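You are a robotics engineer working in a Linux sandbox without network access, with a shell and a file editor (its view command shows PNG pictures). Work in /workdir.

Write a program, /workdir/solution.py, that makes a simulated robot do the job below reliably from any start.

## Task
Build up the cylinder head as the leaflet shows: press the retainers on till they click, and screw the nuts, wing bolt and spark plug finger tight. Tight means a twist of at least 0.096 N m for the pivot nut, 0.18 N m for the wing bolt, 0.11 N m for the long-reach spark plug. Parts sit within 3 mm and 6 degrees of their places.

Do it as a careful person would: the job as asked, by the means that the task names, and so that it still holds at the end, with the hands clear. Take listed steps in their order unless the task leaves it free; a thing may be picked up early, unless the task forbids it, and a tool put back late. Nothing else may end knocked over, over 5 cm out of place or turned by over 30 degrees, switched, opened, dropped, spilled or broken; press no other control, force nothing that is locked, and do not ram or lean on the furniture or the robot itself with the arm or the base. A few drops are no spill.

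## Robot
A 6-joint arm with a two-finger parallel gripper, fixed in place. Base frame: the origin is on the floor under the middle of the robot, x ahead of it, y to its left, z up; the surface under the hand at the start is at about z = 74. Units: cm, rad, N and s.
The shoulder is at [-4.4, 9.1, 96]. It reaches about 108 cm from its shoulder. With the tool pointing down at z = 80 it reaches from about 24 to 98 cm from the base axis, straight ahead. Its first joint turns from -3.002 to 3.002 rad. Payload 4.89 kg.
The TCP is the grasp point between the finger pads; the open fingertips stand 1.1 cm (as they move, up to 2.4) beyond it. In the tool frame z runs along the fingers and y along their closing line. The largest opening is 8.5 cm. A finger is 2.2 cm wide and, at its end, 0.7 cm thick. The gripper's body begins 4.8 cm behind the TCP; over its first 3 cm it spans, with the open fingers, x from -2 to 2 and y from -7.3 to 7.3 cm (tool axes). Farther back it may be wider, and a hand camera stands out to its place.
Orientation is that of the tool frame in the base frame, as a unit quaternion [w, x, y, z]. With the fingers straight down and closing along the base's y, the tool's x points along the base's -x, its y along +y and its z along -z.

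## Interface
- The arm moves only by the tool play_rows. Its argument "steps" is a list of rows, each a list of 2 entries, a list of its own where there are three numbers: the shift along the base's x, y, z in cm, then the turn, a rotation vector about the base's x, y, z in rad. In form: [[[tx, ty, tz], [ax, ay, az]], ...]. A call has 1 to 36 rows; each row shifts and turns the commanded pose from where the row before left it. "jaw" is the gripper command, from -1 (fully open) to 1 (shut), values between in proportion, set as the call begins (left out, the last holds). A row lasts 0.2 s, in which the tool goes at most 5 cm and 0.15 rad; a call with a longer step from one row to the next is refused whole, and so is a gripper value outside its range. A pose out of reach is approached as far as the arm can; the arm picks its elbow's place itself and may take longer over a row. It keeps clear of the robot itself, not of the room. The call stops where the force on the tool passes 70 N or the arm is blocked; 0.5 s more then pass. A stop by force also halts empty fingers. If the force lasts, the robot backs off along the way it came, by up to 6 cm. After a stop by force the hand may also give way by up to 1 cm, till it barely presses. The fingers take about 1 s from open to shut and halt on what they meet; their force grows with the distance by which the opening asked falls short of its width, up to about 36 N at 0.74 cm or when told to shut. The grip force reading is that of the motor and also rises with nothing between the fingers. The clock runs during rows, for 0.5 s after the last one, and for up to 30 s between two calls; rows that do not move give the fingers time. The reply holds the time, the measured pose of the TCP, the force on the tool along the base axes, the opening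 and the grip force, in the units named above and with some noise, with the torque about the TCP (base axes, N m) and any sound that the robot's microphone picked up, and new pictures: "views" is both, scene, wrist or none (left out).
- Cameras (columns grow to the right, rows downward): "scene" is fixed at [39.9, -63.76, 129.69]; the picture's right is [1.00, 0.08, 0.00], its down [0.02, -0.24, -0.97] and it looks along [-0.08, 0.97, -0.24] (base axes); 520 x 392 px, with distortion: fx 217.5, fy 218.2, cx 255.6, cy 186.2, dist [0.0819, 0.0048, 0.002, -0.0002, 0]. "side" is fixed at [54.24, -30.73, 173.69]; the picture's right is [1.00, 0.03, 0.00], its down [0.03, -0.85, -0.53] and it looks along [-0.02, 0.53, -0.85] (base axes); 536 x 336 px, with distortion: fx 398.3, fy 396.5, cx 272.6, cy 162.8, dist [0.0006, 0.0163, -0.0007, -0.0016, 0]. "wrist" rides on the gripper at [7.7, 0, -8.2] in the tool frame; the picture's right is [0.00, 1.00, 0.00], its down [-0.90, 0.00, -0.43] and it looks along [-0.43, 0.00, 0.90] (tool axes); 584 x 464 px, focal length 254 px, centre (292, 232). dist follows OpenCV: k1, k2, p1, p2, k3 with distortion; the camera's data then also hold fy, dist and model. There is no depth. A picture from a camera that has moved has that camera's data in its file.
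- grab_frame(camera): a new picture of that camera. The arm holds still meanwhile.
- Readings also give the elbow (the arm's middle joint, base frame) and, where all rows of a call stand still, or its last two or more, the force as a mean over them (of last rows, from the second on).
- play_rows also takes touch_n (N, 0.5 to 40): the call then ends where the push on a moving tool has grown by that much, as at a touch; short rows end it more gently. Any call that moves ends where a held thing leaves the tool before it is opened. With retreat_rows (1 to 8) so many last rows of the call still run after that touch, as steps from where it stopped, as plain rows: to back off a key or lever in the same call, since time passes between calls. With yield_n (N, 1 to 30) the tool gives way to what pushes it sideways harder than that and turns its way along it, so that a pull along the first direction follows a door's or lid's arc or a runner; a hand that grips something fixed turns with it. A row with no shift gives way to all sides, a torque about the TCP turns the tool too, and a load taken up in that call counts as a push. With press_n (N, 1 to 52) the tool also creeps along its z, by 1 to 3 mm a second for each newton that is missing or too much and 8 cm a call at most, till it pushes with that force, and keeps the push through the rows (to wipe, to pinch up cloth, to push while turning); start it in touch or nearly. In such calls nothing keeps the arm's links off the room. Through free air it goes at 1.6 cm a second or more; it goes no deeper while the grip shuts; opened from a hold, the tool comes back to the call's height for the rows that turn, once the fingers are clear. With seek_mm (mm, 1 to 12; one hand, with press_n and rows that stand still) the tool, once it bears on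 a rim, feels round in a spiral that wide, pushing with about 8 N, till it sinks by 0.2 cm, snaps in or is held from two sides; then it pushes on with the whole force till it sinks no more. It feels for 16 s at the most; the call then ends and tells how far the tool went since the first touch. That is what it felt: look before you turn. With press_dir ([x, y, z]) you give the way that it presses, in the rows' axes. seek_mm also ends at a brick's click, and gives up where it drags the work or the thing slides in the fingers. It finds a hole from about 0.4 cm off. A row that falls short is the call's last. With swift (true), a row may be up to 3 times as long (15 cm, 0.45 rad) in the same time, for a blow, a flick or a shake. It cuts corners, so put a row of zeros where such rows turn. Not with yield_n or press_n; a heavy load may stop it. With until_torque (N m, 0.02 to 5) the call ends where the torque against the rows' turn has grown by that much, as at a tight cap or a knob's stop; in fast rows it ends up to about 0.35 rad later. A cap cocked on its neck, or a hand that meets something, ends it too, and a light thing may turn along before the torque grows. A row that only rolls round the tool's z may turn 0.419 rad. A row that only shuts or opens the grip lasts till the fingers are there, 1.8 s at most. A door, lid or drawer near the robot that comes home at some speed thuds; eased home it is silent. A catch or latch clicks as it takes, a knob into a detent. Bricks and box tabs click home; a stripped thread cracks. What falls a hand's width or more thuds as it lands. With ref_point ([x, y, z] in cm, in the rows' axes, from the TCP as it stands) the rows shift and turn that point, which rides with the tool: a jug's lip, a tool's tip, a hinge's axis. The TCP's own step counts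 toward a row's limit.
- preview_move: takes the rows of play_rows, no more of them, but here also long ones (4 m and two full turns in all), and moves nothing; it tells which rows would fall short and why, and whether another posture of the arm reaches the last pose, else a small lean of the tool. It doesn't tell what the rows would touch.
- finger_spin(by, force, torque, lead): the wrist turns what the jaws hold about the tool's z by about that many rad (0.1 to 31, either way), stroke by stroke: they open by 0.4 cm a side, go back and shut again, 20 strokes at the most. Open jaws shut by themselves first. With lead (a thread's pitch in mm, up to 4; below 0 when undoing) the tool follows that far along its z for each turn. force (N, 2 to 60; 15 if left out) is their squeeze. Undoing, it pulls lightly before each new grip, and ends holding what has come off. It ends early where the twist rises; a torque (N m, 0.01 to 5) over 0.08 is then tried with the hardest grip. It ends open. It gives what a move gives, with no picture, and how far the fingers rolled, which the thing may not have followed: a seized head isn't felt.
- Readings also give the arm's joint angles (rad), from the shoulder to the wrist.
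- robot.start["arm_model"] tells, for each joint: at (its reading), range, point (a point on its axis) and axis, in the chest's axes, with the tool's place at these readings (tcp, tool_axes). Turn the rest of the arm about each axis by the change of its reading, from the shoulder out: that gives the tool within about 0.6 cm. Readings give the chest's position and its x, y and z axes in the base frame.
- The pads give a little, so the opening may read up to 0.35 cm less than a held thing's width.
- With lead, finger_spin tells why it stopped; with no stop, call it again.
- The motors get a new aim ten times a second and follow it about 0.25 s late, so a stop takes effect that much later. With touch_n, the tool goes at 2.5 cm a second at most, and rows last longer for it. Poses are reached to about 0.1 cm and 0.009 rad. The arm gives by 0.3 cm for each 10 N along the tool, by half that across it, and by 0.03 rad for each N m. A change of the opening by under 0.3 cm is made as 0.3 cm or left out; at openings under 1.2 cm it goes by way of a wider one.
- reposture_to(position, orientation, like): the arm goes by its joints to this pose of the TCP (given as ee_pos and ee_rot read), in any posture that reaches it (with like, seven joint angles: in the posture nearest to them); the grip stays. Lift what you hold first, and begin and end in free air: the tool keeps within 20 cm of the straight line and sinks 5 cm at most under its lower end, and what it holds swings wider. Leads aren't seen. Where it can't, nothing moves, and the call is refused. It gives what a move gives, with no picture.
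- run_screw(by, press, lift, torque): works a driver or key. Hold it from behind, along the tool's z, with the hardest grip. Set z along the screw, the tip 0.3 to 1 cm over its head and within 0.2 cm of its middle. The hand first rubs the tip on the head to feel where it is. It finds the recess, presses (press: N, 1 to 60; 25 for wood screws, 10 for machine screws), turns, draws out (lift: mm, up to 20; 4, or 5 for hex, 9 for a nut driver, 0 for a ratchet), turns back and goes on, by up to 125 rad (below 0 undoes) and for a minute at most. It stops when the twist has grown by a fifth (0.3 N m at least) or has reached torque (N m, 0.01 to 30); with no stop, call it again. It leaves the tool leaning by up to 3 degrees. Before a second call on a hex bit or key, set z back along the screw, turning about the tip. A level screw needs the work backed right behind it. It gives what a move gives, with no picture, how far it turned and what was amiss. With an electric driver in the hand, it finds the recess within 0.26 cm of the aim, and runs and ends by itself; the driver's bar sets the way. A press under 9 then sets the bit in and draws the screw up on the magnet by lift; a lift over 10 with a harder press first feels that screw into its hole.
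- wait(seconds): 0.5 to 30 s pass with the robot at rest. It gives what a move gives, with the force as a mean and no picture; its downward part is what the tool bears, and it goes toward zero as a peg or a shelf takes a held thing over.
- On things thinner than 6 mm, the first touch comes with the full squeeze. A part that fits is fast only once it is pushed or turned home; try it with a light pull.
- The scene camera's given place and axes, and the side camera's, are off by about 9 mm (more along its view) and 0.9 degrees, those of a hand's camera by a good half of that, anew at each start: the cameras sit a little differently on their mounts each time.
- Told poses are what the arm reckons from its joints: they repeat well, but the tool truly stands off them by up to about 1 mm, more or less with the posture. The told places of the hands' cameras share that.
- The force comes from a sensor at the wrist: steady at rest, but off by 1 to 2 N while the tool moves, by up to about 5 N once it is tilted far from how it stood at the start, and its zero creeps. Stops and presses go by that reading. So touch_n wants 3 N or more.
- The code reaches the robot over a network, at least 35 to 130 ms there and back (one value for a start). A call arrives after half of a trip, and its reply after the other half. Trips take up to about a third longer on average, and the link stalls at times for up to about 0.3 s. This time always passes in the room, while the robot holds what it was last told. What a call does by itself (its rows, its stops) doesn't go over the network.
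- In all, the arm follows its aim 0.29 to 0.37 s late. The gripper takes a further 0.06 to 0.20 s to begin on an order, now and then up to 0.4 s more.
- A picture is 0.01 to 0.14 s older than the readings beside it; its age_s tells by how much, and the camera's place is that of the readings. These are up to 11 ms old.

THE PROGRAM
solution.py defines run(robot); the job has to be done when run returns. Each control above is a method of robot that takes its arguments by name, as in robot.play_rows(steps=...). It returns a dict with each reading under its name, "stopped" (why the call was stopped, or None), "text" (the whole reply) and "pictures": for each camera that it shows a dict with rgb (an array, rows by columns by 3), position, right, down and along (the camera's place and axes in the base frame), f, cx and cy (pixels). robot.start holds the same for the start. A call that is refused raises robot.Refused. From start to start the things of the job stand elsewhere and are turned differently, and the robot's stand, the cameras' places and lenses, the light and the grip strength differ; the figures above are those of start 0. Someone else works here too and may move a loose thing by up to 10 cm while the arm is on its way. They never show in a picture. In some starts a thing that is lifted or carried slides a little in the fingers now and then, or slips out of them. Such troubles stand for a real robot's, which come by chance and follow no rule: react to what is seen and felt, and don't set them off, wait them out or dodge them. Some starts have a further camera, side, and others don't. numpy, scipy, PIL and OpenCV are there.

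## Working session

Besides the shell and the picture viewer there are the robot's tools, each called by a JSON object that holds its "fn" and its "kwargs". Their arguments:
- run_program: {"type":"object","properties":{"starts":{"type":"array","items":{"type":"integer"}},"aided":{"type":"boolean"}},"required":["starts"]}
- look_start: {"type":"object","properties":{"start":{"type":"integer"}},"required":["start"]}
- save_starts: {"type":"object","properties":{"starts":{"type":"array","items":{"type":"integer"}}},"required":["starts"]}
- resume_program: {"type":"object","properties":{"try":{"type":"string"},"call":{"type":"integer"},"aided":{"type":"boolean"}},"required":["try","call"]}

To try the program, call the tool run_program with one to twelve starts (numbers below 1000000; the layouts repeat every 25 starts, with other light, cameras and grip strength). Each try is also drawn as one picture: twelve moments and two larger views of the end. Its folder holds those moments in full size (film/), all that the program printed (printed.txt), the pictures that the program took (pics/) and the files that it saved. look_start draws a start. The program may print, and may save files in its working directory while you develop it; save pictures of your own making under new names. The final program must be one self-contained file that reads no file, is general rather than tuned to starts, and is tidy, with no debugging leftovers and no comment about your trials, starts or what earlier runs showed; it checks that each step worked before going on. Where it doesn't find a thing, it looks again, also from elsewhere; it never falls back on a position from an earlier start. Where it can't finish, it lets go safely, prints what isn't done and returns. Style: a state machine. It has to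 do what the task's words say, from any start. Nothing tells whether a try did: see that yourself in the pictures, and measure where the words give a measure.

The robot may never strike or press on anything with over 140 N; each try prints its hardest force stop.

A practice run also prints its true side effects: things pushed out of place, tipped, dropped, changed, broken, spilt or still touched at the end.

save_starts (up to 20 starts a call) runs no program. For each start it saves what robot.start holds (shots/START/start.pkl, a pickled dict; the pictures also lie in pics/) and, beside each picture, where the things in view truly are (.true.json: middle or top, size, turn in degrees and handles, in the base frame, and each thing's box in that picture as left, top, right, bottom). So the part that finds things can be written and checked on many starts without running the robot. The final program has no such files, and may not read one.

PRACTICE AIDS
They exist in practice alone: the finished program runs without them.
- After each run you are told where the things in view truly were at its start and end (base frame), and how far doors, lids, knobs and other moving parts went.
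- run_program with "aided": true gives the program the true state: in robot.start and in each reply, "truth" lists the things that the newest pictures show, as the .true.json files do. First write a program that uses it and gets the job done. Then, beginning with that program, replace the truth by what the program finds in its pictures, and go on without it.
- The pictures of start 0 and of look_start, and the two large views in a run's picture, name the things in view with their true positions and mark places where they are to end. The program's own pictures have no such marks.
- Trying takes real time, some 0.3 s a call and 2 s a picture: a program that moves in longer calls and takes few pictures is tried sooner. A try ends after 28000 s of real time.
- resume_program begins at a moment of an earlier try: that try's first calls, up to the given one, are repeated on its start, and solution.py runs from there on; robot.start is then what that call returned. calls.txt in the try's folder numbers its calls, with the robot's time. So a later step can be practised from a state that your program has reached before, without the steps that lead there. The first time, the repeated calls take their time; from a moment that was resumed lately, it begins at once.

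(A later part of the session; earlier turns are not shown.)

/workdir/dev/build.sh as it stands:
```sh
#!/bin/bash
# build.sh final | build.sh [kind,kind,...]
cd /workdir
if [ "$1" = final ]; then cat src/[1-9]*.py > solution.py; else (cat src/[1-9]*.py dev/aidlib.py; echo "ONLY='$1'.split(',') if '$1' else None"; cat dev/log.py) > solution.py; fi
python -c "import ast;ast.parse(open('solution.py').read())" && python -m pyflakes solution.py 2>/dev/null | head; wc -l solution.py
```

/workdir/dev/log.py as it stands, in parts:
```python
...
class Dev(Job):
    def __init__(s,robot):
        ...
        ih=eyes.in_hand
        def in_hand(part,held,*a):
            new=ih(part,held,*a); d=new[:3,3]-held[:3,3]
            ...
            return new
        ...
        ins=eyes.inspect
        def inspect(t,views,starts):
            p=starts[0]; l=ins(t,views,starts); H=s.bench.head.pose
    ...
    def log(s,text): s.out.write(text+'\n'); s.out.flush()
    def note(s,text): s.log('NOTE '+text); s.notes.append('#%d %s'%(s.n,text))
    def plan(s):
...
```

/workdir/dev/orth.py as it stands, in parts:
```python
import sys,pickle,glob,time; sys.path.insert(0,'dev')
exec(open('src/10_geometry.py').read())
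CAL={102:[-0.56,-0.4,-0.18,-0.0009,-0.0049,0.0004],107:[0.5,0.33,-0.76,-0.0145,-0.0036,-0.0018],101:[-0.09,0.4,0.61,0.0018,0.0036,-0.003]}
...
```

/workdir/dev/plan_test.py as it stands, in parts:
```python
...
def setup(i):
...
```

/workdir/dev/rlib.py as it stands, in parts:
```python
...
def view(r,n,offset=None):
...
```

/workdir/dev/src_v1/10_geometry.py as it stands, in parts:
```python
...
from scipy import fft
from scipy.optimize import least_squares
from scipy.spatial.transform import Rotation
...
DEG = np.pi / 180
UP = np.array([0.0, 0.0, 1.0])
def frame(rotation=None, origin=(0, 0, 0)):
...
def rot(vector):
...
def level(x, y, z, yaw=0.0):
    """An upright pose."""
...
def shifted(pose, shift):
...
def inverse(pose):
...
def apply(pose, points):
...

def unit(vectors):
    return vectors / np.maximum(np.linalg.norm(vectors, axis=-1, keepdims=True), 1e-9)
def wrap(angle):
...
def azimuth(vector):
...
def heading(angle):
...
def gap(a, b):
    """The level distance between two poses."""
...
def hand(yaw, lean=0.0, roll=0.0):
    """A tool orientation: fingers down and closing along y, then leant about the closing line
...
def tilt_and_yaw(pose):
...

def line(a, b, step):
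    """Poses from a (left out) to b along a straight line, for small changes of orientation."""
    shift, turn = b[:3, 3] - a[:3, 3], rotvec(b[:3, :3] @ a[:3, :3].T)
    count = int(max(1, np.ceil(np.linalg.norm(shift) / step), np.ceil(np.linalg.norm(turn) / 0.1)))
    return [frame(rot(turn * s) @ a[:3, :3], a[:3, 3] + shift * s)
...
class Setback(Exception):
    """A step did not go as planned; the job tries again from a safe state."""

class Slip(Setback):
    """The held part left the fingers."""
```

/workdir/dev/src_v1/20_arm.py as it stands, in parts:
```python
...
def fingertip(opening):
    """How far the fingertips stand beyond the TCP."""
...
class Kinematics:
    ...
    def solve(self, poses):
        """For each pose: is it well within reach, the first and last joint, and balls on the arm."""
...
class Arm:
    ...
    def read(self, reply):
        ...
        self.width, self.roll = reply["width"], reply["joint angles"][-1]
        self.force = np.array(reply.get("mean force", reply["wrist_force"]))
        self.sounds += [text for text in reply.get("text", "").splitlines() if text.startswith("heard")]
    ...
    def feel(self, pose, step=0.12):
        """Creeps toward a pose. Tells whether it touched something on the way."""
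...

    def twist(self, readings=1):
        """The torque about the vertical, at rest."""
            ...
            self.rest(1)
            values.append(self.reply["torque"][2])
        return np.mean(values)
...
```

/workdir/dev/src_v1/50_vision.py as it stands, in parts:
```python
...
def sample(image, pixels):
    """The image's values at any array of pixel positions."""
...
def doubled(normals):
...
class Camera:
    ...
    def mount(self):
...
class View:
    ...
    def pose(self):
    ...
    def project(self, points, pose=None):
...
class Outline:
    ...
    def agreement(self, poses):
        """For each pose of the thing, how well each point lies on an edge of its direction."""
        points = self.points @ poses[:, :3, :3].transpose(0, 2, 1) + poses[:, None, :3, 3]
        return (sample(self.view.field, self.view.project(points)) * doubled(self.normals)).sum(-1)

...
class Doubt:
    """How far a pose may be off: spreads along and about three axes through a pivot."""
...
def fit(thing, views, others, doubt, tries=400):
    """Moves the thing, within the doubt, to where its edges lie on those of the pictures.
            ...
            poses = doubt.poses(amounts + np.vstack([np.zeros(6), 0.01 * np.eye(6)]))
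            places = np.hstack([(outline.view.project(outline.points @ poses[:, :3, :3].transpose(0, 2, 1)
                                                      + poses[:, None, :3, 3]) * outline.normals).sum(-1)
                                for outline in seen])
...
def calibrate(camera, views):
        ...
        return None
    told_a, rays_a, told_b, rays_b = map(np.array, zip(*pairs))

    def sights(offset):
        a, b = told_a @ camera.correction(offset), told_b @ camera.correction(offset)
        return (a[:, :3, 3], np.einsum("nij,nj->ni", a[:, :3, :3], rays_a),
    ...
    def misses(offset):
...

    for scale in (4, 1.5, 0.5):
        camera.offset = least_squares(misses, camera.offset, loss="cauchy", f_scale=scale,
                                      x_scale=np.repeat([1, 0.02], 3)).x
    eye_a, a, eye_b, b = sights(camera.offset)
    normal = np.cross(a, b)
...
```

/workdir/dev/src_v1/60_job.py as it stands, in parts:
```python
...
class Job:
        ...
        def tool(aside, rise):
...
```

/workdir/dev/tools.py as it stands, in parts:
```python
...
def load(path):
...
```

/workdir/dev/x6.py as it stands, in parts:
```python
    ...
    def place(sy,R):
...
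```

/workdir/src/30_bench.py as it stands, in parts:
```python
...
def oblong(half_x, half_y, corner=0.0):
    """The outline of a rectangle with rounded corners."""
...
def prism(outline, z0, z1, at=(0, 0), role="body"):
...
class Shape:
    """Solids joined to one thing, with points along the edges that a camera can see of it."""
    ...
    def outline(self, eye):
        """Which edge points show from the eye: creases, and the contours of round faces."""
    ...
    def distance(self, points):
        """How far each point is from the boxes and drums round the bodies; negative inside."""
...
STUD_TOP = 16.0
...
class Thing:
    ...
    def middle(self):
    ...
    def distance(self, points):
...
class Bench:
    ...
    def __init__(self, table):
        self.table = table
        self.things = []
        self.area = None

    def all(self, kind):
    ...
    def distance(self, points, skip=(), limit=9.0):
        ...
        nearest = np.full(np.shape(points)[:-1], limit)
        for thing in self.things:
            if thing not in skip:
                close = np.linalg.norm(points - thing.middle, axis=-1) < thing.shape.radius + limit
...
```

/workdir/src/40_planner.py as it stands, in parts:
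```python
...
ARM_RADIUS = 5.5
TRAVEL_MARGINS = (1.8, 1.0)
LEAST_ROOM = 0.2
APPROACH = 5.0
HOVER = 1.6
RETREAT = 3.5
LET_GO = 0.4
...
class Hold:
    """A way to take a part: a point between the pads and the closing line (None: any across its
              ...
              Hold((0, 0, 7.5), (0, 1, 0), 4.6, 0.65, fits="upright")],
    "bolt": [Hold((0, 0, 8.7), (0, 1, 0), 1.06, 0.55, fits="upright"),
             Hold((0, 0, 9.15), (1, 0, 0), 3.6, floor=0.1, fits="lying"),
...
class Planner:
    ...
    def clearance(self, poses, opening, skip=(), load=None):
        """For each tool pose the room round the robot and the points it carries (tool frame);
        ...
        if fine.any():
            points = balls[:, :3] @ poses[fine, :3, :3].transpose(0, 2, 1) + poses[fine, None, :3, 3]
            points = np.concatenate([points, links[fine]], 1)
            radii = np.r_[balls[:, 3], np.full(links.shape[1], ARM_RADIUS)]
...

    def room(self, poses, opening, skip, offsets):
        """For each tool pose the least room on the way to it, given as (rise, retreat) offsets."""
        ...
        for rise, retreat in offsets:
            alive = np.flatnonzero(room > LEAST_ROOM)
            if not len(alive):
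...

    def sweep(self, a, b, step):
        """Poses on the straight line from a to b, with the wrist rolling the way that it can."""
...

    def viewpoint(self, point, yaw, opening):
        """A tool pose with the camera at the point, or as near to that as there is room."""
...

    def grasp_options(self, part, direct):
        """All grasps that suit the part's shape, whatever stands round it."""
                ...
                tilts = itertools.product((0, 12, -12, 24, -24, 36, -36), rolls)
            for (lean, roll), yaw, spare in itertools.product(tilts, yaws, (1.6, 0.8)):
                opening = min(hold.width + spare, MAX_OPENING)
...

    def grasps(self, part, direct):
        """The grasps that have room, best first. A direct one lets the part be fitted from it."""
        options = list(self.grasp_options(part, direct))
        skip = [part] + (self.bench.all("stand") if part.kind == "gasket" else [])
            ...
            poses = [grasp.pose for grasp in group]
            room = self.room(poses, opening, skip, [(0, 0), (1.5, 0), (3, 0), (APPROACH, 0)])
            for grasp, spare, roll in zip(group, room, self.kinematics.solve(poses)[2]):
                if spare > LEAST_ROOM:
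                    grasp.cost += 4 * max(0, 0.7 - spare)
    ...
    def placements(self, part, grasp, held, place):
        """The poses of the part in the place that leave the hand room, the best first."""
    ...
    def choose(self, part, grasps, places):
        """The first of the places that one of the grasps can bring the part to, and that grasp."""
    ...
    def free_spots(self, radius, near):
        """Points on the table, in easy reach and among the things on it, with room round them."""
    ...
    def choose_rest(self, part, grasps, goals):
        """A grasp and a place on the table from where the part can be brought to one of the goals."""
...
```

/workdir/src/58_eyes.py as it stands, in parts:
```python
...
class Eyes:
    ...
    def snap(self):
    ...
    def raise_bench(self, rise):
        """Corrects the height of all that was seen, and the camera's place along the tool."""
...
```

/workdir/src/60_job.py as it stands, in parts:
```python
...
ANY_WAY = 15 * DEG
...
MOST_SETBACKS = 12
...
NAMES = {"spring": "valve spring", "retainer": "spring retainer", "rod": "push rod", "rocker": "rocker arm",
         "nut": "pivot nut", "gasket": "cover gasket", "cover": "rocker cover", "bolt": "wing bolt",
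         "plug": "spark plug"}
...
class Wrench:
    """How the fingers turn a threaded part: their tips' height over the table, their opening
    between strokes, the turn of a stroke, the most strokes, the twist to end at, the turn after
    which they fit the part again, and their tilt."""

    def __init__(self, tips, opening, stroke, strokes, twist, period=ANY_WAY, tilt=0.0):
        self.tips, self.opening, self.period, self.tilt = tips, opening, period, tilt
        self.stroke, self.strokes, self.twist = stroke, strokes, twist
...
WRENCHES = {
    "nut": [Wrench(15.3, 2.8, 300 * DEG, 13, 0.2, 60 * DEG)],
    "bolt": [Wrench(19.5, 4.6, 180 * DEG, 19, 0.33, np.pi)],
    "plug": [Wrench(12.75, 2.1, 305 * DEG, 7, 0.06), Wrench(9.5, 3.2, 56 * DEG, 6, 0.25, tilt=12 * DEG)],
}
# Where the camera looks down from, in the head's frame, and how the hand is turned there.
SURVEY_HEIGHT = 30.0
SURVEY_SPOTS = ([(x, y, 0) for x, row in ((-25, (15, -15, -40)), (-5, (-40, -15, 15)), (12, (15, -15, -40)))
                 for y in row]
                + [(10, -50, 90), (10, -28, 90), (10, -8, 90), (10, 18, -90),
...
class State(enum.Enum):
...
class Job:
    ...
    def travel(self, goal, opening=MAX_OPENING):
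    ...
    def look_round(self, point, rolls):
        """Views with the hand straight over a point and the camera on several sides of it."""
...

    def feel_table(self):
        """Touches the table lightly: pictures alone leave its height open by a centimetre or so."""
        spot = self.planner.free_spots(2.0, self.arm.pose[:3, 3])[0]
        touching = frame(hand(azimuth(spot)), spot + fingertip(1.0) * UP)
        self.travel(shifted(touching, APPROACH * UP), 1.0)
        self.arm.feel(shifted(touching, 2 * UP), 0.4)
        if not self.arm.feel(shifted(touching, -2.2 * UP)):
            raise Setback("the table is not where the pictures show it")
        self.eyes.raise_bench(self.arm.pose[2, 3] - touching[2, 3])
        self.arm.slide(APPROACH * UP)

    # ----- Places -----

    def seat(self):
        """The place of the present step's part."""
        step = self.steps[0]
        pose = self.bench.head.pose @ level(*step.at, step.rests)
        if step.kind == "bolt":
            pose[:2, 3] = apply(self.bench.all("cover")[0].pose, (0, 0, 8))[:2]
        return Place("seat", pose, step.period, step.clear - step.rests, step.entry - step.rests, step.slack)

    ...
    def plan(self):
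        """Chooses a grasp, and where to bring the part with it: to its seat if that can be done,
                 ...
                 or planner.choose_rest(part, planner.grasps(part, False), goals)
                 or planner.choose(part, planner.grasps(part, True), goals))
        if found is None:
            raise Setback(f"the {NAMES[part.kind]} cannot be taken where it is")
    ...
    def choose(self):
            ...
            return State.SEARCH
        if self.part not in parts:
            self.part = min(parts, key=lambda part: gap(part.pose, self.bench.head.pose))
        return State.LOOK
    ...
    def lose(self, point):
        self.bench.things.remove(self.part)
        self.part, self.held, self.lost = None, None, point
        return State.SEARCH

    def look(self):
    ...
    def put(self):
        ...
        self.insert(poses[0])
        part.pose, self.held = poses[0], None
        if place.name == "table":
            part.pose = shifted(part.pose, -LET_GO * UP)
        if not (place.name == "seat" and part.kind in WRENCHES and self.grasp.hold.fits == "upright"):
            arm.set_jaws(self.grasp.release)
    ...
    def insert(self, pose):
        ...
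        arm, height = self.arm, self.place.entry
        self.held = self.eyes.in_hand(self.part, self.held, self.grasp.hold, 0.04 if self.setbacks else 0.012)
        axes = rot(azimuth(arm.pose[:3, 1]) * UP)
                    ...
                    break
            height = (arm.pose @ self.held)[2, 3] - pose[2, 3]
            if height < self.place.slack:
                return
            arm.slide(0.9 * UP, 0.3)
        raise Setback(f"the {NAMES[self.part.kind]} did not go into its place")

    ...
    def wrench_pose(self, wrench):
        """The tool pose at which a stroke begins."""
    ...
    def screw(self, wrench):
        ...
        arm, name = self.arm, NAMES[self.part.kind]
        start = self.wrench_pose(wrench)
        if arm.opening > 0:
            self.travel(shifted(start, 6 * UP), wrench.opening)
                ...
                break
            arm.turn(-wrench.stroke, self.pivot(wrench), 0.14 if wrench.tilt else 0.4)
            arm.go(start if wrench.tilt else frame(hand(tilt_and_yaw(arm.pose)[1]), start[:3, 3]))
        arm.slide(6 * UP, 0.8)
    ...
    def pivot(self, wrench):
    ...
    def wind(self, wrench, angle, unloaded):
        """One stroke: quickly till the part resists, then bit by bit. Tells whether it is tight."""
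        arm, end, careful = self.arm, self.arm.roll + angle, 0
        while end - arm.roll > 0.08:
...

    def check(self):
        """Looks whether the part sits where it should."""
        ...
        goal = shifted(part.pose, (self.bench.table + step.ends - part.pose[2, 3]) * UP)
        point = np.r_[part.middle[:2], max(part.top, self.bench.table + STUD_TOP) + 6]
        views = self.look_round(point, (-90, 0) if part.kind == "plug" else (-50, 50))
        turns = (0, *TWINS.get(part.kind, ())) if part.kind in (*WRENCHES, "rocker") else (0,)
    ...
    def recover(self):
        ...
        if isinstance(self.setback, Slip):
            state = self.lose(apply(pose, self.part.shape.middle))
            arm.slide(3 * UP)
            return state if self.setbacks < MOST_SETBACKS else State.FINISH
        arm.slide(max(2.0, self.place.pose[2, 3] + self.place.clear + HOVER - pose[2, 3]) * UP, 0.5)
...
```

View /tmp/a.png

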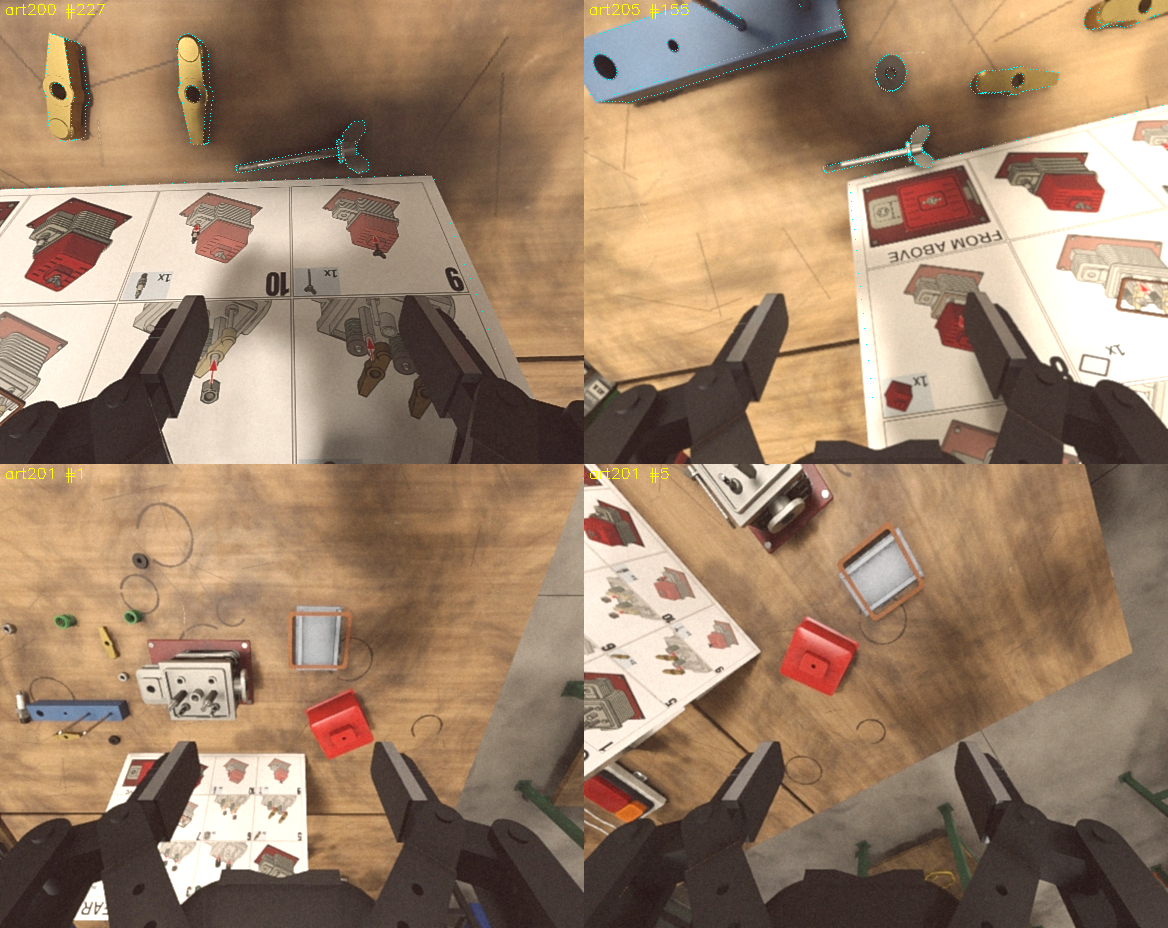

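View /workdir/start0/pics/000_side.png

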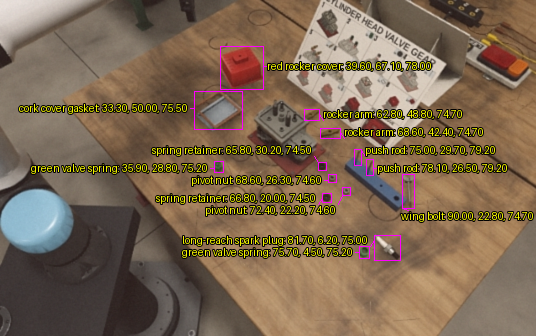

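```bash
cd /workdir; cp -r src dev/src_v2; cat > /tmp/p.py <<'E'
import re
def sub(f,a,b,n=1):
    s=open(f).read(); assert s.count(a)>=1,(f,a); assert n==0 or s.count(a)==n,(f,a,s.count(a)); open(f,'w').write(s.replace(a,b))
def between(f,a,b,new):
    s=open(f).read(); i=s.index(a); j=s.index(b,i); open(f,'w').write(s[:i]+new+s[j:])
E
cp /tmp/p.py dev/ed.py; cat > /tmp/e.py <<'E'
exec(open('dev/ed.py').read())
P='src/40_planner.py'
between(P,'    def sweep(','    def viewpoint(','''    def sweep(self, a, b, track, step):
        """Poses from a to b over a track of points, with the wrist rolling the way that it can."""
        _, first, last, _ = self.kinematics.solve([a, b])
        (tilt_a, yaw_a), (tilt_b, yaw_b) = tilt_and_yaw(a), tilt_and_yaw(b)
        natural = (first[1] - first[0]) - (last[1] - last[0])
        turn, tilt = natural + wrap(yaw_b - yaw_a - natural), tilt_b - tilt_a
        points = np.vstack([a[:3, 3], *track, b[:3, 3]])
        lengths = np.r_[0, np.cumsum(np.linalg.norm(np.diff(points, axis=0), axis=1) + 1e-6)]
        count = max(1, lengths[-1] / step, (abs(turn) + np.linalg.norm(tilt)) / 0.1)
        shares = np.linspace(0, 1, int(np.ceil(count)) + 1)
        points = np.transpose([np.interp(shares * lengths[-1], lengths, axis) for axis in points.T])
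        bearings = np.arctan2(points[:, 1], points[:, 0]) - azimuth(points[0])
        yaws = yaw_a + bearings + shares * (turn - bearings[-1])
        return np.array([frame(rot(tilt_a + share * tilt) @ hand(yaw), point)
                         for share, yaw, point in zip(shares, yaws, points)])

    def tracks(self, a, b):
        """Tracks from a to b: straight, bent toward the robot, and round the head from all sides."""
        start, goal = a[:3, 3], b[:3, 3]
        yield []
        for pull in (8, 18):
            yield [end - pull * heading(azimuth(end)) for end in (start, goal)]
        for head in self.bench.all("head"):
            centre = np.r_[head.middle[:2], start[2]]
            first, radius = azimuth(start - centre), np.linalg.norm(start - centre)
            for bearing in azimuth(head.pose[:3, 0]) + np.arange(8) * np.pi / 4:
                yield [centre + (radius + share * (DETOUR - radius)) * heading(first + share * wrap(bearing - first))
                       for share in np.linspace(0.2, 1, 5)]

    def raised(self, poses, margin, opening, skip, load):
        """The poses, lifted so far that they pass over all things; None if the arm can't do that."""
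        poses, blocked = poses.copy(), np.arange(len(poses))
        for _ in range(30):
            room = self.clearance(poses[blocked], opening, skip, load)
            blocked = blocked[room < margin]
            if not len(blocked) or room.min() < -90:
                break
            poses[blocked, 2, 3] += 1.2
        if len(blocked):
            return None
        heights = maximum_filter1d(poses[:, 2, 3], 3) if load is not None else poses[:, 2, 3]
        apart = np.linalg.norm(poses[:, None, :2, 3] - poses[:, :2, 3], axis=2)
        poses[:, 2, 3] = (heights - STEEPEST * np.maximum(apart - 2, 0)).max(1)
        return poses if self.kinematics.solve(poses)[0].all() else None

    def fall_risk(self, poses, load):
        """How much harm it would do if the load slipped somewhere on the way."""
        points = apply_each(poses, load)
        below = points.mean(1) * [1, 1, 0] + (self.bench.table + 5) * UP
        over_head = self.bench.head.distance(below) < np.ptp(load[:, :2], axis=0).min() / 2 + 1.5
        harm = 1 + 0.15 * (points[..., 2].min(1) - self.bench.table) + 8 * over_head
        return np.linalg.norm(np.diff(poses[:, :3, 3], axis=0), axis=1) @ harm[1:]

    def route(self, goal, opening, skip=(), load=None):
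        """Rows' poses from where the arm is to the goal. A load is carried low, and beside the head
        for as long as can be."""
        start = self.arm.pose
        step = 4.0 if load is None else 2.5
        tight = np.minimum(LEAST_ROOM, self.clearance([start, goal], opening, skip, load) - 0.1).clip(-1)
        for margin in TRAVEL_MARGINS:
            ways = []
            for track in self.tracks(start, goal):
                poses = self.sweep(start, goal, track, step)
                if load is not None:
                    lowest = apply_each(poses, load)[..., 2].min(1)
                    poses[1:-1, 2, 3] += self.bench.table + CARRY_HEIGHT - lowest[1:-1]
                poses = self.raised(poses, margin, opening, skip, load)
                if poses is not None and all(
                        self.clearance(line(end, corner, 1.5), opening, skip, load).min() >= least
                        for end, corner, least in zip((start, goal), poses[[0, -1]], tight)):
                    ways.append(poses)
                    if load is None:
                        break
            if ways:
                way = ways[0] if load is None else min(ways, key=lambda poses: self.fall_risk(poses, load))
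                corners = [start, *way[:1].repeat(1 + (way[0, 2, 3] > start[2, 3]), 0), *way[1:]]
                corners += [way[-1], goal] if way[-1, 2, 3] > goal[2, 3] else []
                return [pose for a, b in zip(corners, corners[1:]) for pose in line(a, b, step + 0.5, 0.145)]
        raise Setback("there is no free way for the arm")

''')
sub(P,'TRAVEL_MARGINS = (1.8, 1.0)\n','TRAVEL_MARGINS = (1.8, 1.0)\nCARRY_HEIGHT = 4.3\nDETOUR = 16.0\nSTEEPEST = 2.5\n')
sub(P,'''            points = balls[:, :3] @ poses[fine, :3, :3].transpose(0, 2, 1) + poses[fine, None, :3, 3]
            points = np.concatenate([points, links[fine]], 1)''','''            points = np.concatenate([apply_each(poses[fine], balls[:, :3]), links[fine]], 1)''')
sub(P,'''Hold((0, 0, 8.7), (0, 1, 0), 1.06, 0.55, fits="upright")''','''Hold((0, 0, 9.3), (1, 0, 0), 3.6, 0.8, fits="upright")''')
G='src/10_geometry.py'
sub(G,'''def unit(vectors):''','''def apply_each(poses, points):
    return points @ poses[:, :3, :3].transpose(0, 2, 1) + poses[:, None, :3, 3]


def unit(vectors):''')
sub(G,'def line(a, b, step):','def line(a, b, step, angle=0.1):')
sub(G,'np.ceil(np.linalg.norm(turn) / 0.1)','np.ceil(np.linalg.norm(turn) / angle)')
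sub(G,'from scipy.optimize','from scipy.ndimage import maximum_filter1d\nfrom scipy.optimize')
V='src/50_vision.py'
sub(V,'''        points = self.points @ poses[:, :3, :3].transpose(0, 2, 1) + poses[:, None, :3, 3]
        return (sample(self.view.field, self.view.project(points)) * doubled(self.normals)).sum(-1)''','''        pixels = self.view.project(apply_each(poses, self.points))
        return (sample(self.view.field, pixels) * doubled(self.normals)).sum(-1)''')
sub(V,'''            places = np.hstack([(outline.view.project(outline.points @ poses[:, :3, :3].transpose(0, 2, 1)
                                                      + poses[:, None, :3, 3]) * outline.normals).sum(-1)''','''            places = np.hstack([(outline.view.project(apply_each(poses, outline.points)) * outline.normals).sum(-1)''')
sub(V,'''    def sights(offset):
        a, b =''','''    def widened(free):
        """The whole offset; its part along the tool does not show in pictures and stays as it is."""
        return np.r_[np.r_[free[:2], along_tool] @ axes, free[2:]]

    def sights(offset):
        a, b =''')
sub(V,'''    told_a, rays_a, told_b, rays_b = map(np.array, zip(*pairs))
''','''    told_a, rays_a, told_b, rays_b = map(np.array, zip(*pairs))
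    axes = camera.mount[:3, :3]
    *across_tool, along_tool = axes @ camera.offset[:3]
''')
sub(V,'''    for scale in (4, 1.5, 0.5):
        camera.offset = least_squares(misses, camera.offset, loss="cauchy", f_scale=scale,
                                      x_scale=np.repeat([1, 0.02], 3)).x
''','''    free = np.r_[across_tool, camera.offset[3:]]
    for scale in (4, 1.5, 0.5):
        free = least_squares(lambda free: misses(widened(free)), free, loss="cauchy", f_scale=scale,
                             x_scale=[1, 1, 0.02, 0.02, 0.02]).x
    camera.offset = widened(free)
''')
E
python /tmp/e.py; cat dev/plan_test.py; grep -n "TABLE" runs/032*/log.txt | cut -c1-140
```

```text
import sys,time,pickle; sys.path.insert(0,'dev')
import glob
for f in sorted(glob.glob('src/[1-9]*.py'))+['dev/aidlib.py']: exec(compile(open(f).read(),f,'exec'))
from m3 import truth
class Rb: pass
def setup(i):
    rb=Rb(); rb.start=pickle.load(open(f'shots/{i}/start.pkl','rb'))
    J=Job(rb); b=J.bench; T=truth(i)
    b.things=fixtures(T)+[truth_thing(t) for t in T]
    if not b.all('leaflet'): b.things.append(Thing('leaflet',b.head.pose@level(20.2,-2,0)@frame(rot([0,-LEAFLET_SLOPE,0]))))
    b.outline_area(); return J
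if __name__=='__main__':
  for i in range(int(sys.argv[1]),int(sys.argv[2])):
    J=setup(i); b=J.bench; out=[]; t0=time.time()
    while J.steps:
        st=J.steps[0]
        if J.choose() is State.SEARCH: out.append('MISSING '+st.kind); J.steps.pop(0); continue
        p=J.part; hist=[]
        for k in range(4):
            try: J.plan()
            except Setback as e: hist.append('NONE'); break
            g=J.grasp; held=inverse(g.pose)@p.pose
            pose=J.planner.placements(p,g,held,J.place)[0]
            J.arm.pose=shifted(g.pose,4*UP); J.arm.width=g.hold.width
            try: J.planner.route(shifted(pose,(J.place.clear+HOVER)*UP)@inverse(held),g.hold.width,[p],apply(held,p.points()))
            except Setback: hist.append('NOROUTE')
            room=J.planner.room([pose@inverse(held)],g.release,[p],[(0,0)])[0]
            hist.append('%s(h%d t%.0f c%.1f%s)'%(J.place.name,HOLDS[p.kind].index(g.hold),np.degrees(np.arccos(-g.pose[2,2])),g.cost,' room%.2f'%room if room<.35 else ''))
            p.pose=pose if J.place.name!='table' else shifted(pose,-.4*UP)
            if J.place.name=='seat': break
        if len(hist)>1 or 'NO' in ''.join(hist) or 'room' in ''.join(hist): out.append(p.kind+':'+'>'.join(hist))
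        p.pose=b.head.pose@level(*st.at,st.ends); p.fitted=True; J.steps.pop(0)
    print(i,'%.1fs'%(time.time()-t0),out,flush=True)
runs/032_start200/log.txt:55:TABLE 73.37 -> 74.05 head (53.75,39.60,74.01) yaw 45.01 cam (-0.53,-0.48,0.52,-0.03,-0.01,0.06)
runs/032_start201/log.txt:55:TABLE 73.20 -> 73.98 head (70.94,-20.00,73.92) yaw -0.04 cam (0.25,0.14,-0.84,0.43,0.20,-0.20)
runs/032_start203/log.txt:55:TABLE 73.89 -> 74.00 head (61.03,-9.97,73.97) yaw 0.02 cam (-0.64,-0.10,-1.51,-0.19,0.10,-0.28)
runs/032_start204/log.txt:55:TABLE 75.37 -> 75.46 head (43.16,50.20,75.40) yaw 44.99 cam (0.03,0.71,-1.54,0.17,0.45,0.07)
runs/032_start205/log.txt:55:TABLE 74.37 -> 74.06 head (46.66,46.61,73.97) yaw 44.98 cam (-0.01,-0.60,-0.57,0.02,0.27,0.36)
runs/032_start208/log.txt:55:TABLE 73.69 -> 74.01 head (60.91,-9.99,73.94) yaw -0.01 cam (0.22,0.60,0.20,0.30,0.23,0.11)
runs/032_start209/log.txt:55:TABLE 74.09 -> 74.03 head (61.11,0.00,74.01) yaw -0.00 cam (0.13,-0.21,-0.93,0.13,-0.06,-0.18)
runs/032_start210/log.txt:59:TABLE 74.42 -> 74.02 head (61.05,-4.96,73.99) yaw -0.03 cam (-0.27,0.21,0.73,0.22,0.35,0.17)
runs/032_start213/log.txt:55:TABLE 73.78 -> 73.92 head (60.77,39.60,73.88) yaw 44.99 cam (-0.54,0.18,-0.29,-0.06,0.22,-0.04)
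runs/032_start214/log.txt:120:TABLE 73.47 -> 73.99 head (43.24,50.27,73.99) yaw 44.96 cam (-0.29,0.17,-0.29,0.49,-0.31,0.03)
runs/032_start222/log.txt:55:TABLE 74.67 -> 74.01 head (46.60,46.70,73.96) yaw 45.11 cam (-0.21,-0.21,0.39,-0.14,0.30,-0.07)
runs/032_start224/log.txt:71:TABLE 74.49 -> 74.01 head (50.21,50.20,73.98) yaw 45.00 cam (0.06,0.31,0.33,-0.04,-0.72,0.17)
```

```bash
cd /workdir; cat > /tmp/e.py <<'E'
exec(open('dev/ed.py').read())
P='src/40_planner.py'; J='src/60_job.py'; Y='src/58_eyes.py'; B='src/30_bench.py'
# last-resort grasps
sub(P,'def room(self, poses, opening, skip, offsets):','def room(self, poses, opening, skip, offsets, least=LEAST_ROOM):')
sub(P,'alive = np.flatnonzero(room > LEAST_ROOM)','alive = np.flatnonzero(room > least)')
sub(P,'def grasp_options(self, part, direct):','def grasp_options(self, part, direct, spares):')
sub(P,'itertools.product(tilts, yaws, (1.6, 0.8))','itertools.product(tilts, yaws, spares)')
sub(P,'''    def grasps(self, part, direct):
        """The grasps that have room, best first. A direct one lets the part be fitted from it."""
        options = list(self.grasp_options(part, direct))''','''    def grasps(self, part, direct, least=LEAST_ROOM):
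        """The grasps that have room, best first. A direct one lets the part be fitted from it."""
        options = list(self.grasp_options(part, direct, (1.6, 0.8) if least > 0 else (0.55,)))''')
sub(P,'(3, 0), (APPROACH, 0)])','(3, 0), (APPROACH, 0)], least)')
sub(P,'if spare > LEAST_ROOM:','if spare > least:')
sub(P,'LEAST_ROOM = 0.2\n','LEAST_ROOM = 0.2\nBRUSHING = -0.35\n')
sub(J,'''                 or planner.choose(part, planner.grasps(part, True), goals))''','''                 or planner.choose(part, planner.grasps(part, True), goals)
                 or planner.choose_rest(part, planner.grasps(part, False, BRUSHING), goals))''')
# table touch
between(J,'    def feel_table(','    # ----- Places','''    def feel_table(self):
        """Touches the table lightly, as pictures leave its height open by a centimetre or so.
        Two spots have to agree, for something may have been put down on one of them."""
        rises = []
        for spot in self.planner.free_spots(2.0, self.arm.pose[:3, 3]):
            touching = frame(hand(azimuth(spot)), spot + fingertip(1.0) * UP)
            self.travel(shifted(touching, 7 * UP), 1.0)
            if self.arm.feel(shifted(touching, (min(rises, default=2.2) + 0.8) * UP), 0.4):
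                self.arm.slide(APPROACH * UP)
                continue
            if self.arm.feel(shifted(touching, -3 * UP)):
                rises.append(self.arm.pose[2, 3] - touching[2, 3])
            self.arm.slide(APPROACH * UP)
            lowest = sorted(rises)[:2]
            if len(lowest) == 2 and lowest[1] - lowest[0] < 0.2:
                self.eyes.raise_bench(np.mean(lowest))
                return
        raise Setback("the table is not where the pictures show it")

''')
# screwing
sub(J,'''    which they fit the part again, and their tilt."""

    def __init__(self, tips, opening, stroke, strokes, twist, period=ANY_WAY, tilt=0.0):
        self.tips, self.opening, self.period, self.tilt = tips, opening, period, tilt''','''    which they fit the part again, their tilt, and how far they follow the part down per stroke."""

    def __init__(self, tips, opening, stroke, strokes, twist, period=ANY_WAY, tilt=0.0, sink=0.0):
        self.tips, self.opening, self.period, self.tilt, self.sink = tips, opening, period, tilt, sink''')
sub(J,'Wrench(15.3, 2.8, 300 * DEG, 13, 0.2, 60 * DEG)','Wrench(15.3, 2.8, 300 * DEG, 13, 0.22, 60 * DEG)')
sub(J,'Wrench(19.5, 4.6, 180 * DEG, 19, 0.33, np.pi)','Wrench(19.62, 4.6, 180 * DEG, 19, 0.34, np.pi, sink=0.06)')
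sub(J,'Wrench(12.75, 2.1, 305 * DEG, 7, 0.06)','Wrench(12.75, 2.1, 305 * DEG, 7, 0.07)')
sub(J,'''        start = self.wrench_pose(wrench)
        if arm.opening > 0:''','''        last = self.wrench_pose(wrench)
        rise = max(0, self.part.pose[2, 3] - self.bench.table - self.steps[0].ends) if wrench.sink else 0
        start = shifted(last, rise * UP)
        if arm.opening > 0:''')
sub(J,'''            arm.turn(-wrench.stroke, self.pivot(wrench), 0.14 if wrench.tilt else 0.4)
''','''            rise = max(0, rise - wrench.sink)
            start = shifted(last, rise * UP)
            arm.turn(-wrench.stroke, self.pivot(wrench), 0.14 if wrench.tilt else 0.4)
''')
between(J,'        arm, end, careful = self.arm','    def check(','''        arm, end, careful, twist = self.arm, self.arm.roll + angle, 0, 0.0
        while end - arm.roll > 0.08:
            if not careful:
                step = 0.05 if wrench.tilt else 0.3
                careful = 6 * arm.turn(end - arm.roll, self.pivot(wrench), step, until_torque=0.06)
                continue
            arm.turn(0.035 if twist > wrench.twist / 2 else 0.06, self.pivot(wrench), 0.1)
            before, twist = twist, arm.torque - unloaded
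            if min(before, twist) > wrench.twist:
                return True
            careful -= twist < 0.05
        return False

''')
A='src/20_arm.py'
sub(A,'''        self.force = np.array(''','''        self.torque = reply["torque"][2]
        self.force = np.array(''')
sub(A,'''values.append(self.reply["torque"][2])''','values.append(self.torque)')
sub(A,'def twist(self, readings=1):','def twist(self, readings):')
sub(J,'''        if not (place.name == "seat" and part.kind in WRENCHES and self.grasp.hold.fits == "upright"):''','''        if not (place.name == "seat" and part.kind in ("nut", "plug") and self.grasp.hold.fits == "upright"):''')
# slips while a part is lowered
sub(J,'''            height = (arm.pose @ self.held)[2, 3] - pose[2, 3]
''','''            if arm.width < 0.15:
                raise Slip("the part slipped out of the fingers")
            height = (arm.pose @ self.held)[2, 3] - pose[2, 3]
''')
sub(J,'''            state = self.lose(apply(pose, self.part.shape.middle))
            arm.slide(3 * UP)
            return state if self.setbacks < MOST_SETBACKS else State.FINISH''','''            self.held, self.resume = None, State.CHOOSE
            arm.slide(3 * UP)
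            if self.setbacks >= MOST_SETBACKS:
                return State.FINISH
            if self.place.name == "seat" and gap(pose, self.place.pose) < 1.2:
                self.part.pose, self.fast = self.place.pose, False
                return State.CHECK
            return self.lose(apply(pose, self.part.shape.middle))''')
sub(J,'''        self.bench.things.remove(self.part)
        self.part, self.held, self.lost = None, None, point''','''        self.bench.things.remove(self.part)
        self.bench.unseen = [Thing("unseen", self.bench.head.pose, Shape(
            [prism(oblong(6, 6.5), 0, STUD_TOP + 1.3 * self.part.shape.radius)]))]
        self.part, self.held, self.lost = None, None, point''')
sub(J,'''        if self.part not in parts:
''','''        self.bench.unseen = []
        if self.part not in parts:
''')
sub(B,'''        self.things = []
        self.area = None''','''        self.things, self.unseen = [], []
        self.area = None''')
sub(B,'''        for thing in self.things:
            if thing not in skip:''','''        for thing in self.things + self.unseen:
            if thing not in skip:''')
sub(J,'''        point = np.r_[part.middle[:2], max(part.top, self.bench.table + STUD_TOP) + 6]
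        views = self.look_round(point, (-90, 0) if part.kind == "plug" else (-50, 50))''','''        point = np.r_[part.middle[:2], self.bench.table + INSPECTION_HEIGHT]
        views = self.look_round(point, (-90, 0) if part.kind == "plug" else (-115, 0, 115))''')
sub(J,'SURVEY_HEIGHT = 30.0\n','SURVEY_HEIGHT = 30.0\nINSPECTION_HEIGHT = 26.0\n')
# in-hand fit
between(Y,'    def in_hand(','    def inspect(','''    def in_hand(self, part, held, hold, shaken):
        """The pose of the held part in the tool frame, as a picture shows it now. It is taken to
        have slid in the fingers only if it fits clearly better so, or if it has met something."""
        view = self.snap()
        start = view.tool @ held
        results = []
        for slide, swivel, bonus in ((0.11, 0.012, 0.02 if shaken else 0.07), (0.4, 0.06, 0.0)):
            seen = Thing(part.kind, start)
            doubt = Doubt(start, apply(start, hold.point), (slide, 0.04, slide), (0.008, swivel, 0.008),
                          view.tool[:3, :3])
            results.append((fit(seen, [view], [], doubt, 1500) + bonus, seen.pose))
        return inverse(view.tool) @ max(results, key=lambda result: result[0])[1]

''')
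sub(J,'self.grasp.hold, 0.04 if self.setbacks else 0.012)','self.grasp.hold, isinstance(self.setback, Missed))')
sub(J,'raise Setback(f"the {NAMES[self.part.kind]} did not go into its place")','raise Missed(f"the {NAMES[self.part.kind]} did not go into its place")')
sub(J,'''        part.pose, self.held = poses[0], None
''','''        part.pose, self.held, self.setback = poses[0], None, None
''')
sub('src/10_geometry.py','''class Slip(Setback):''','''class Missed(Setback):
    """The held part did not find its way in."""


class Slip(Setback):''')
sub('dev/log.py',"[:700])","[:420])")
sub('dev/log.py',"s.notes.append('#%d %s'%(s.n,text))","s.notes.append('#%d %s'%(s.n,text.replace('the ','')[:60]))")
E
python /tmp/e.py && (python dev/plan_test.py 0 12 > /tmp/p1.txt 2>&1 & python dev/plan_test.py 12 25 > /tmp/p2.txt 2>&1; wait; cat /tmp/p1.txt /tmp/p2.txt | cut -c1-220)
```

```text
0 14.4s ['rocker:table(h0 t24 c1.6)>seat(h0 t0 c0.0)', 'rocker:table(h0 t12 c0.8)>seat(h0 t0 c0.0)', 'bolt:table(h1 t0 c0.2)>seat(h1 t45 c0.0)']
1 16.4s ['retainer:table(h0 t12 c0.8)>seat(h0 t0 c0.0)', 'rocker:table(h0 t24 c1.6)>seat(h0 t0 c0.0)', 'bolt:table(h2 t22 c5.0)>seat(h1 t45 c0.0)']
2 13.1s ['bolt:table(h1 t0 c0.2)>seat(h1 t45 c0.0)']
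3 14.2s ['bolt:table(h1 t0 c0.2)>seat(h1 t45 c0.0)', 'plug:table(h4 t17 c3.2)>seat(h1 t45 c0.0)']
4 12.8s ['plug:table(h1 t12 c4.4)>seat(h1 t45 c0.0)']
5 12.5s ['bolt:table(h2 t22 c5.0)>seat(h1 t45 c0.0)']
6 13.3s ['rocker:table(h0 t12 c0.8)>seat(h0 t0 c0.0)']
7 12.5s []
8 12.2s ['bolt:rack(h2 t38 c0.5)>seat(h0 t0 c0.0)']
9 15.0s ['rocker:table(h0 t0 c0.0)>seat(h0 t0 c0.0)', 'bolt:table(h4 t0 c0.8)>seat(h1 t45 c0.0)', 'plug:table(h1 t0 c0.2)>seat(h1 t45 c0.0)']
10 13.9s ['plug:table(h5 t0 c1.0)>seat(h1 t45 c0.0)']
11 13.9s []
12 13.2s ['rocker:table(h3 t0 c0.8)>seat(h0 t0 c0.0)', 'nut:table(h3 t0 c0.9)>seat(h1 t0 c0.0)']
13 14.2s ['plug:table(h1 t0 c0.2)>seat(h1 t45 c0.0)']
14 13.4s ['rocker:table(h3 t0 c2.5)>seat(h0 t0 c0.0)', 'bolt:table(h1 t0 c0.2)>rack(h2 t38 c0.5)>seat(h0 t0 c0.0)']
15 12.3s ['rocker:table(h0 t24 c1.6)>seat(h0 t0 c0.0)']
16 12.3s []
17 13.3s ['rocker:table(h3 t0 c0.9)>seat(h0 t0 c0.0)', 'plug:table(h1 t0 c0.2)>seat(h1 t45 c0.0)']
18 12.6s ['retainer:table(h0 t12 c0.8)>seat(h0 t0 c0.0)']
19 12.5s ['spring:table(h0 t12 c0.8)>seat(h0 t0 c0.0)']
20 11.6s []
21 13.8s ['retainer:table(h0 t12 c1.0)>seat(h0 t0 c0.0)', 'nut:table(h0 t12 c0.8)>seat(h1 t0 c0.0)', 'bolt:table(h1 t0 c0.2)>seat(h1 t45 c0.0)']
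22 12.8s ['bolt:table(h4 t0 c0.8)>seat(h1 t45 c0.0)']
23 13.4s ['plug:table(h4 t0 c0.8)>seat(h1 t45 c0.0)']
24 12.4s ['bolt:table(h2 t12 c2.0)>seat(h1 t45 c0.0)']
```

```bash
cd /workdir; cat > /tmp/t.py <<'E'
import sys; sys.argv=['x']; __name__='m'
exec(open('dev/plan_test.py').read())
ims=[]
for i in (0,1):
    J=setup(i); b=J.bench; H=inverse(b.head.pose); S=7
    im=np.full((620,520,3),255,np.uint8); px=lambda p:tuple(int(v) for v in ((apply(H,p)[0]+42)*S,(38-apply(H,p)[1])*S))
    for t in b.things:
        for c in t.shape.corners:
            w=apply(t.pose,c); w=w[w[:,2]>73.5]
            if len(w): cv2.polylines(im,[cv2.convexHull(np.array([px(p) for p in w]))],True,(150,150,150))
    n=0
    while J.steps:
        st=J.steps[0]; J.choose(); p=J.part
        for k in range(3):
            J.plan(); g=J.grasp; held=inverse(g.pose)@p.pose
            pose=J.planner.placements(p,g,held,J.place)[0]
            J.arm.pose=shifted(g.pose,4*UP); J.arm.width=g.hold.width
            R=J.planner.route(shifted(pose,(J.place.clear+HOVER)*UP)@inverse(held),g.hold.width,[p],apply(held,p.points())); n+=len(R)
            for r in R:
                q=apply(r@held,p.points()); h=q[:,2].min()-74
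                cv2.circle(im,px(q.mean(0)),2,(int(np.clip(h-4,0,12)*21),160-int(np.clip(h-4,0,12)*13),0),-1)
            p.pose=pose if J.place.name!='table' else shifted(pose,-.4*UP)
            if J.place.name=='seat': break
        p.pose=b.head.pose@level(*st.at,st.ends); p.fitted=True; J.steps.pop(0)
    print(n); ims.append(im)
cv2.imwrite('/tmp/a.png',np.hstack(ims)[...,::-1])
E
python /tmp/t.py; dev/build.sh
```

```text
462
540
2038 solution.py
```

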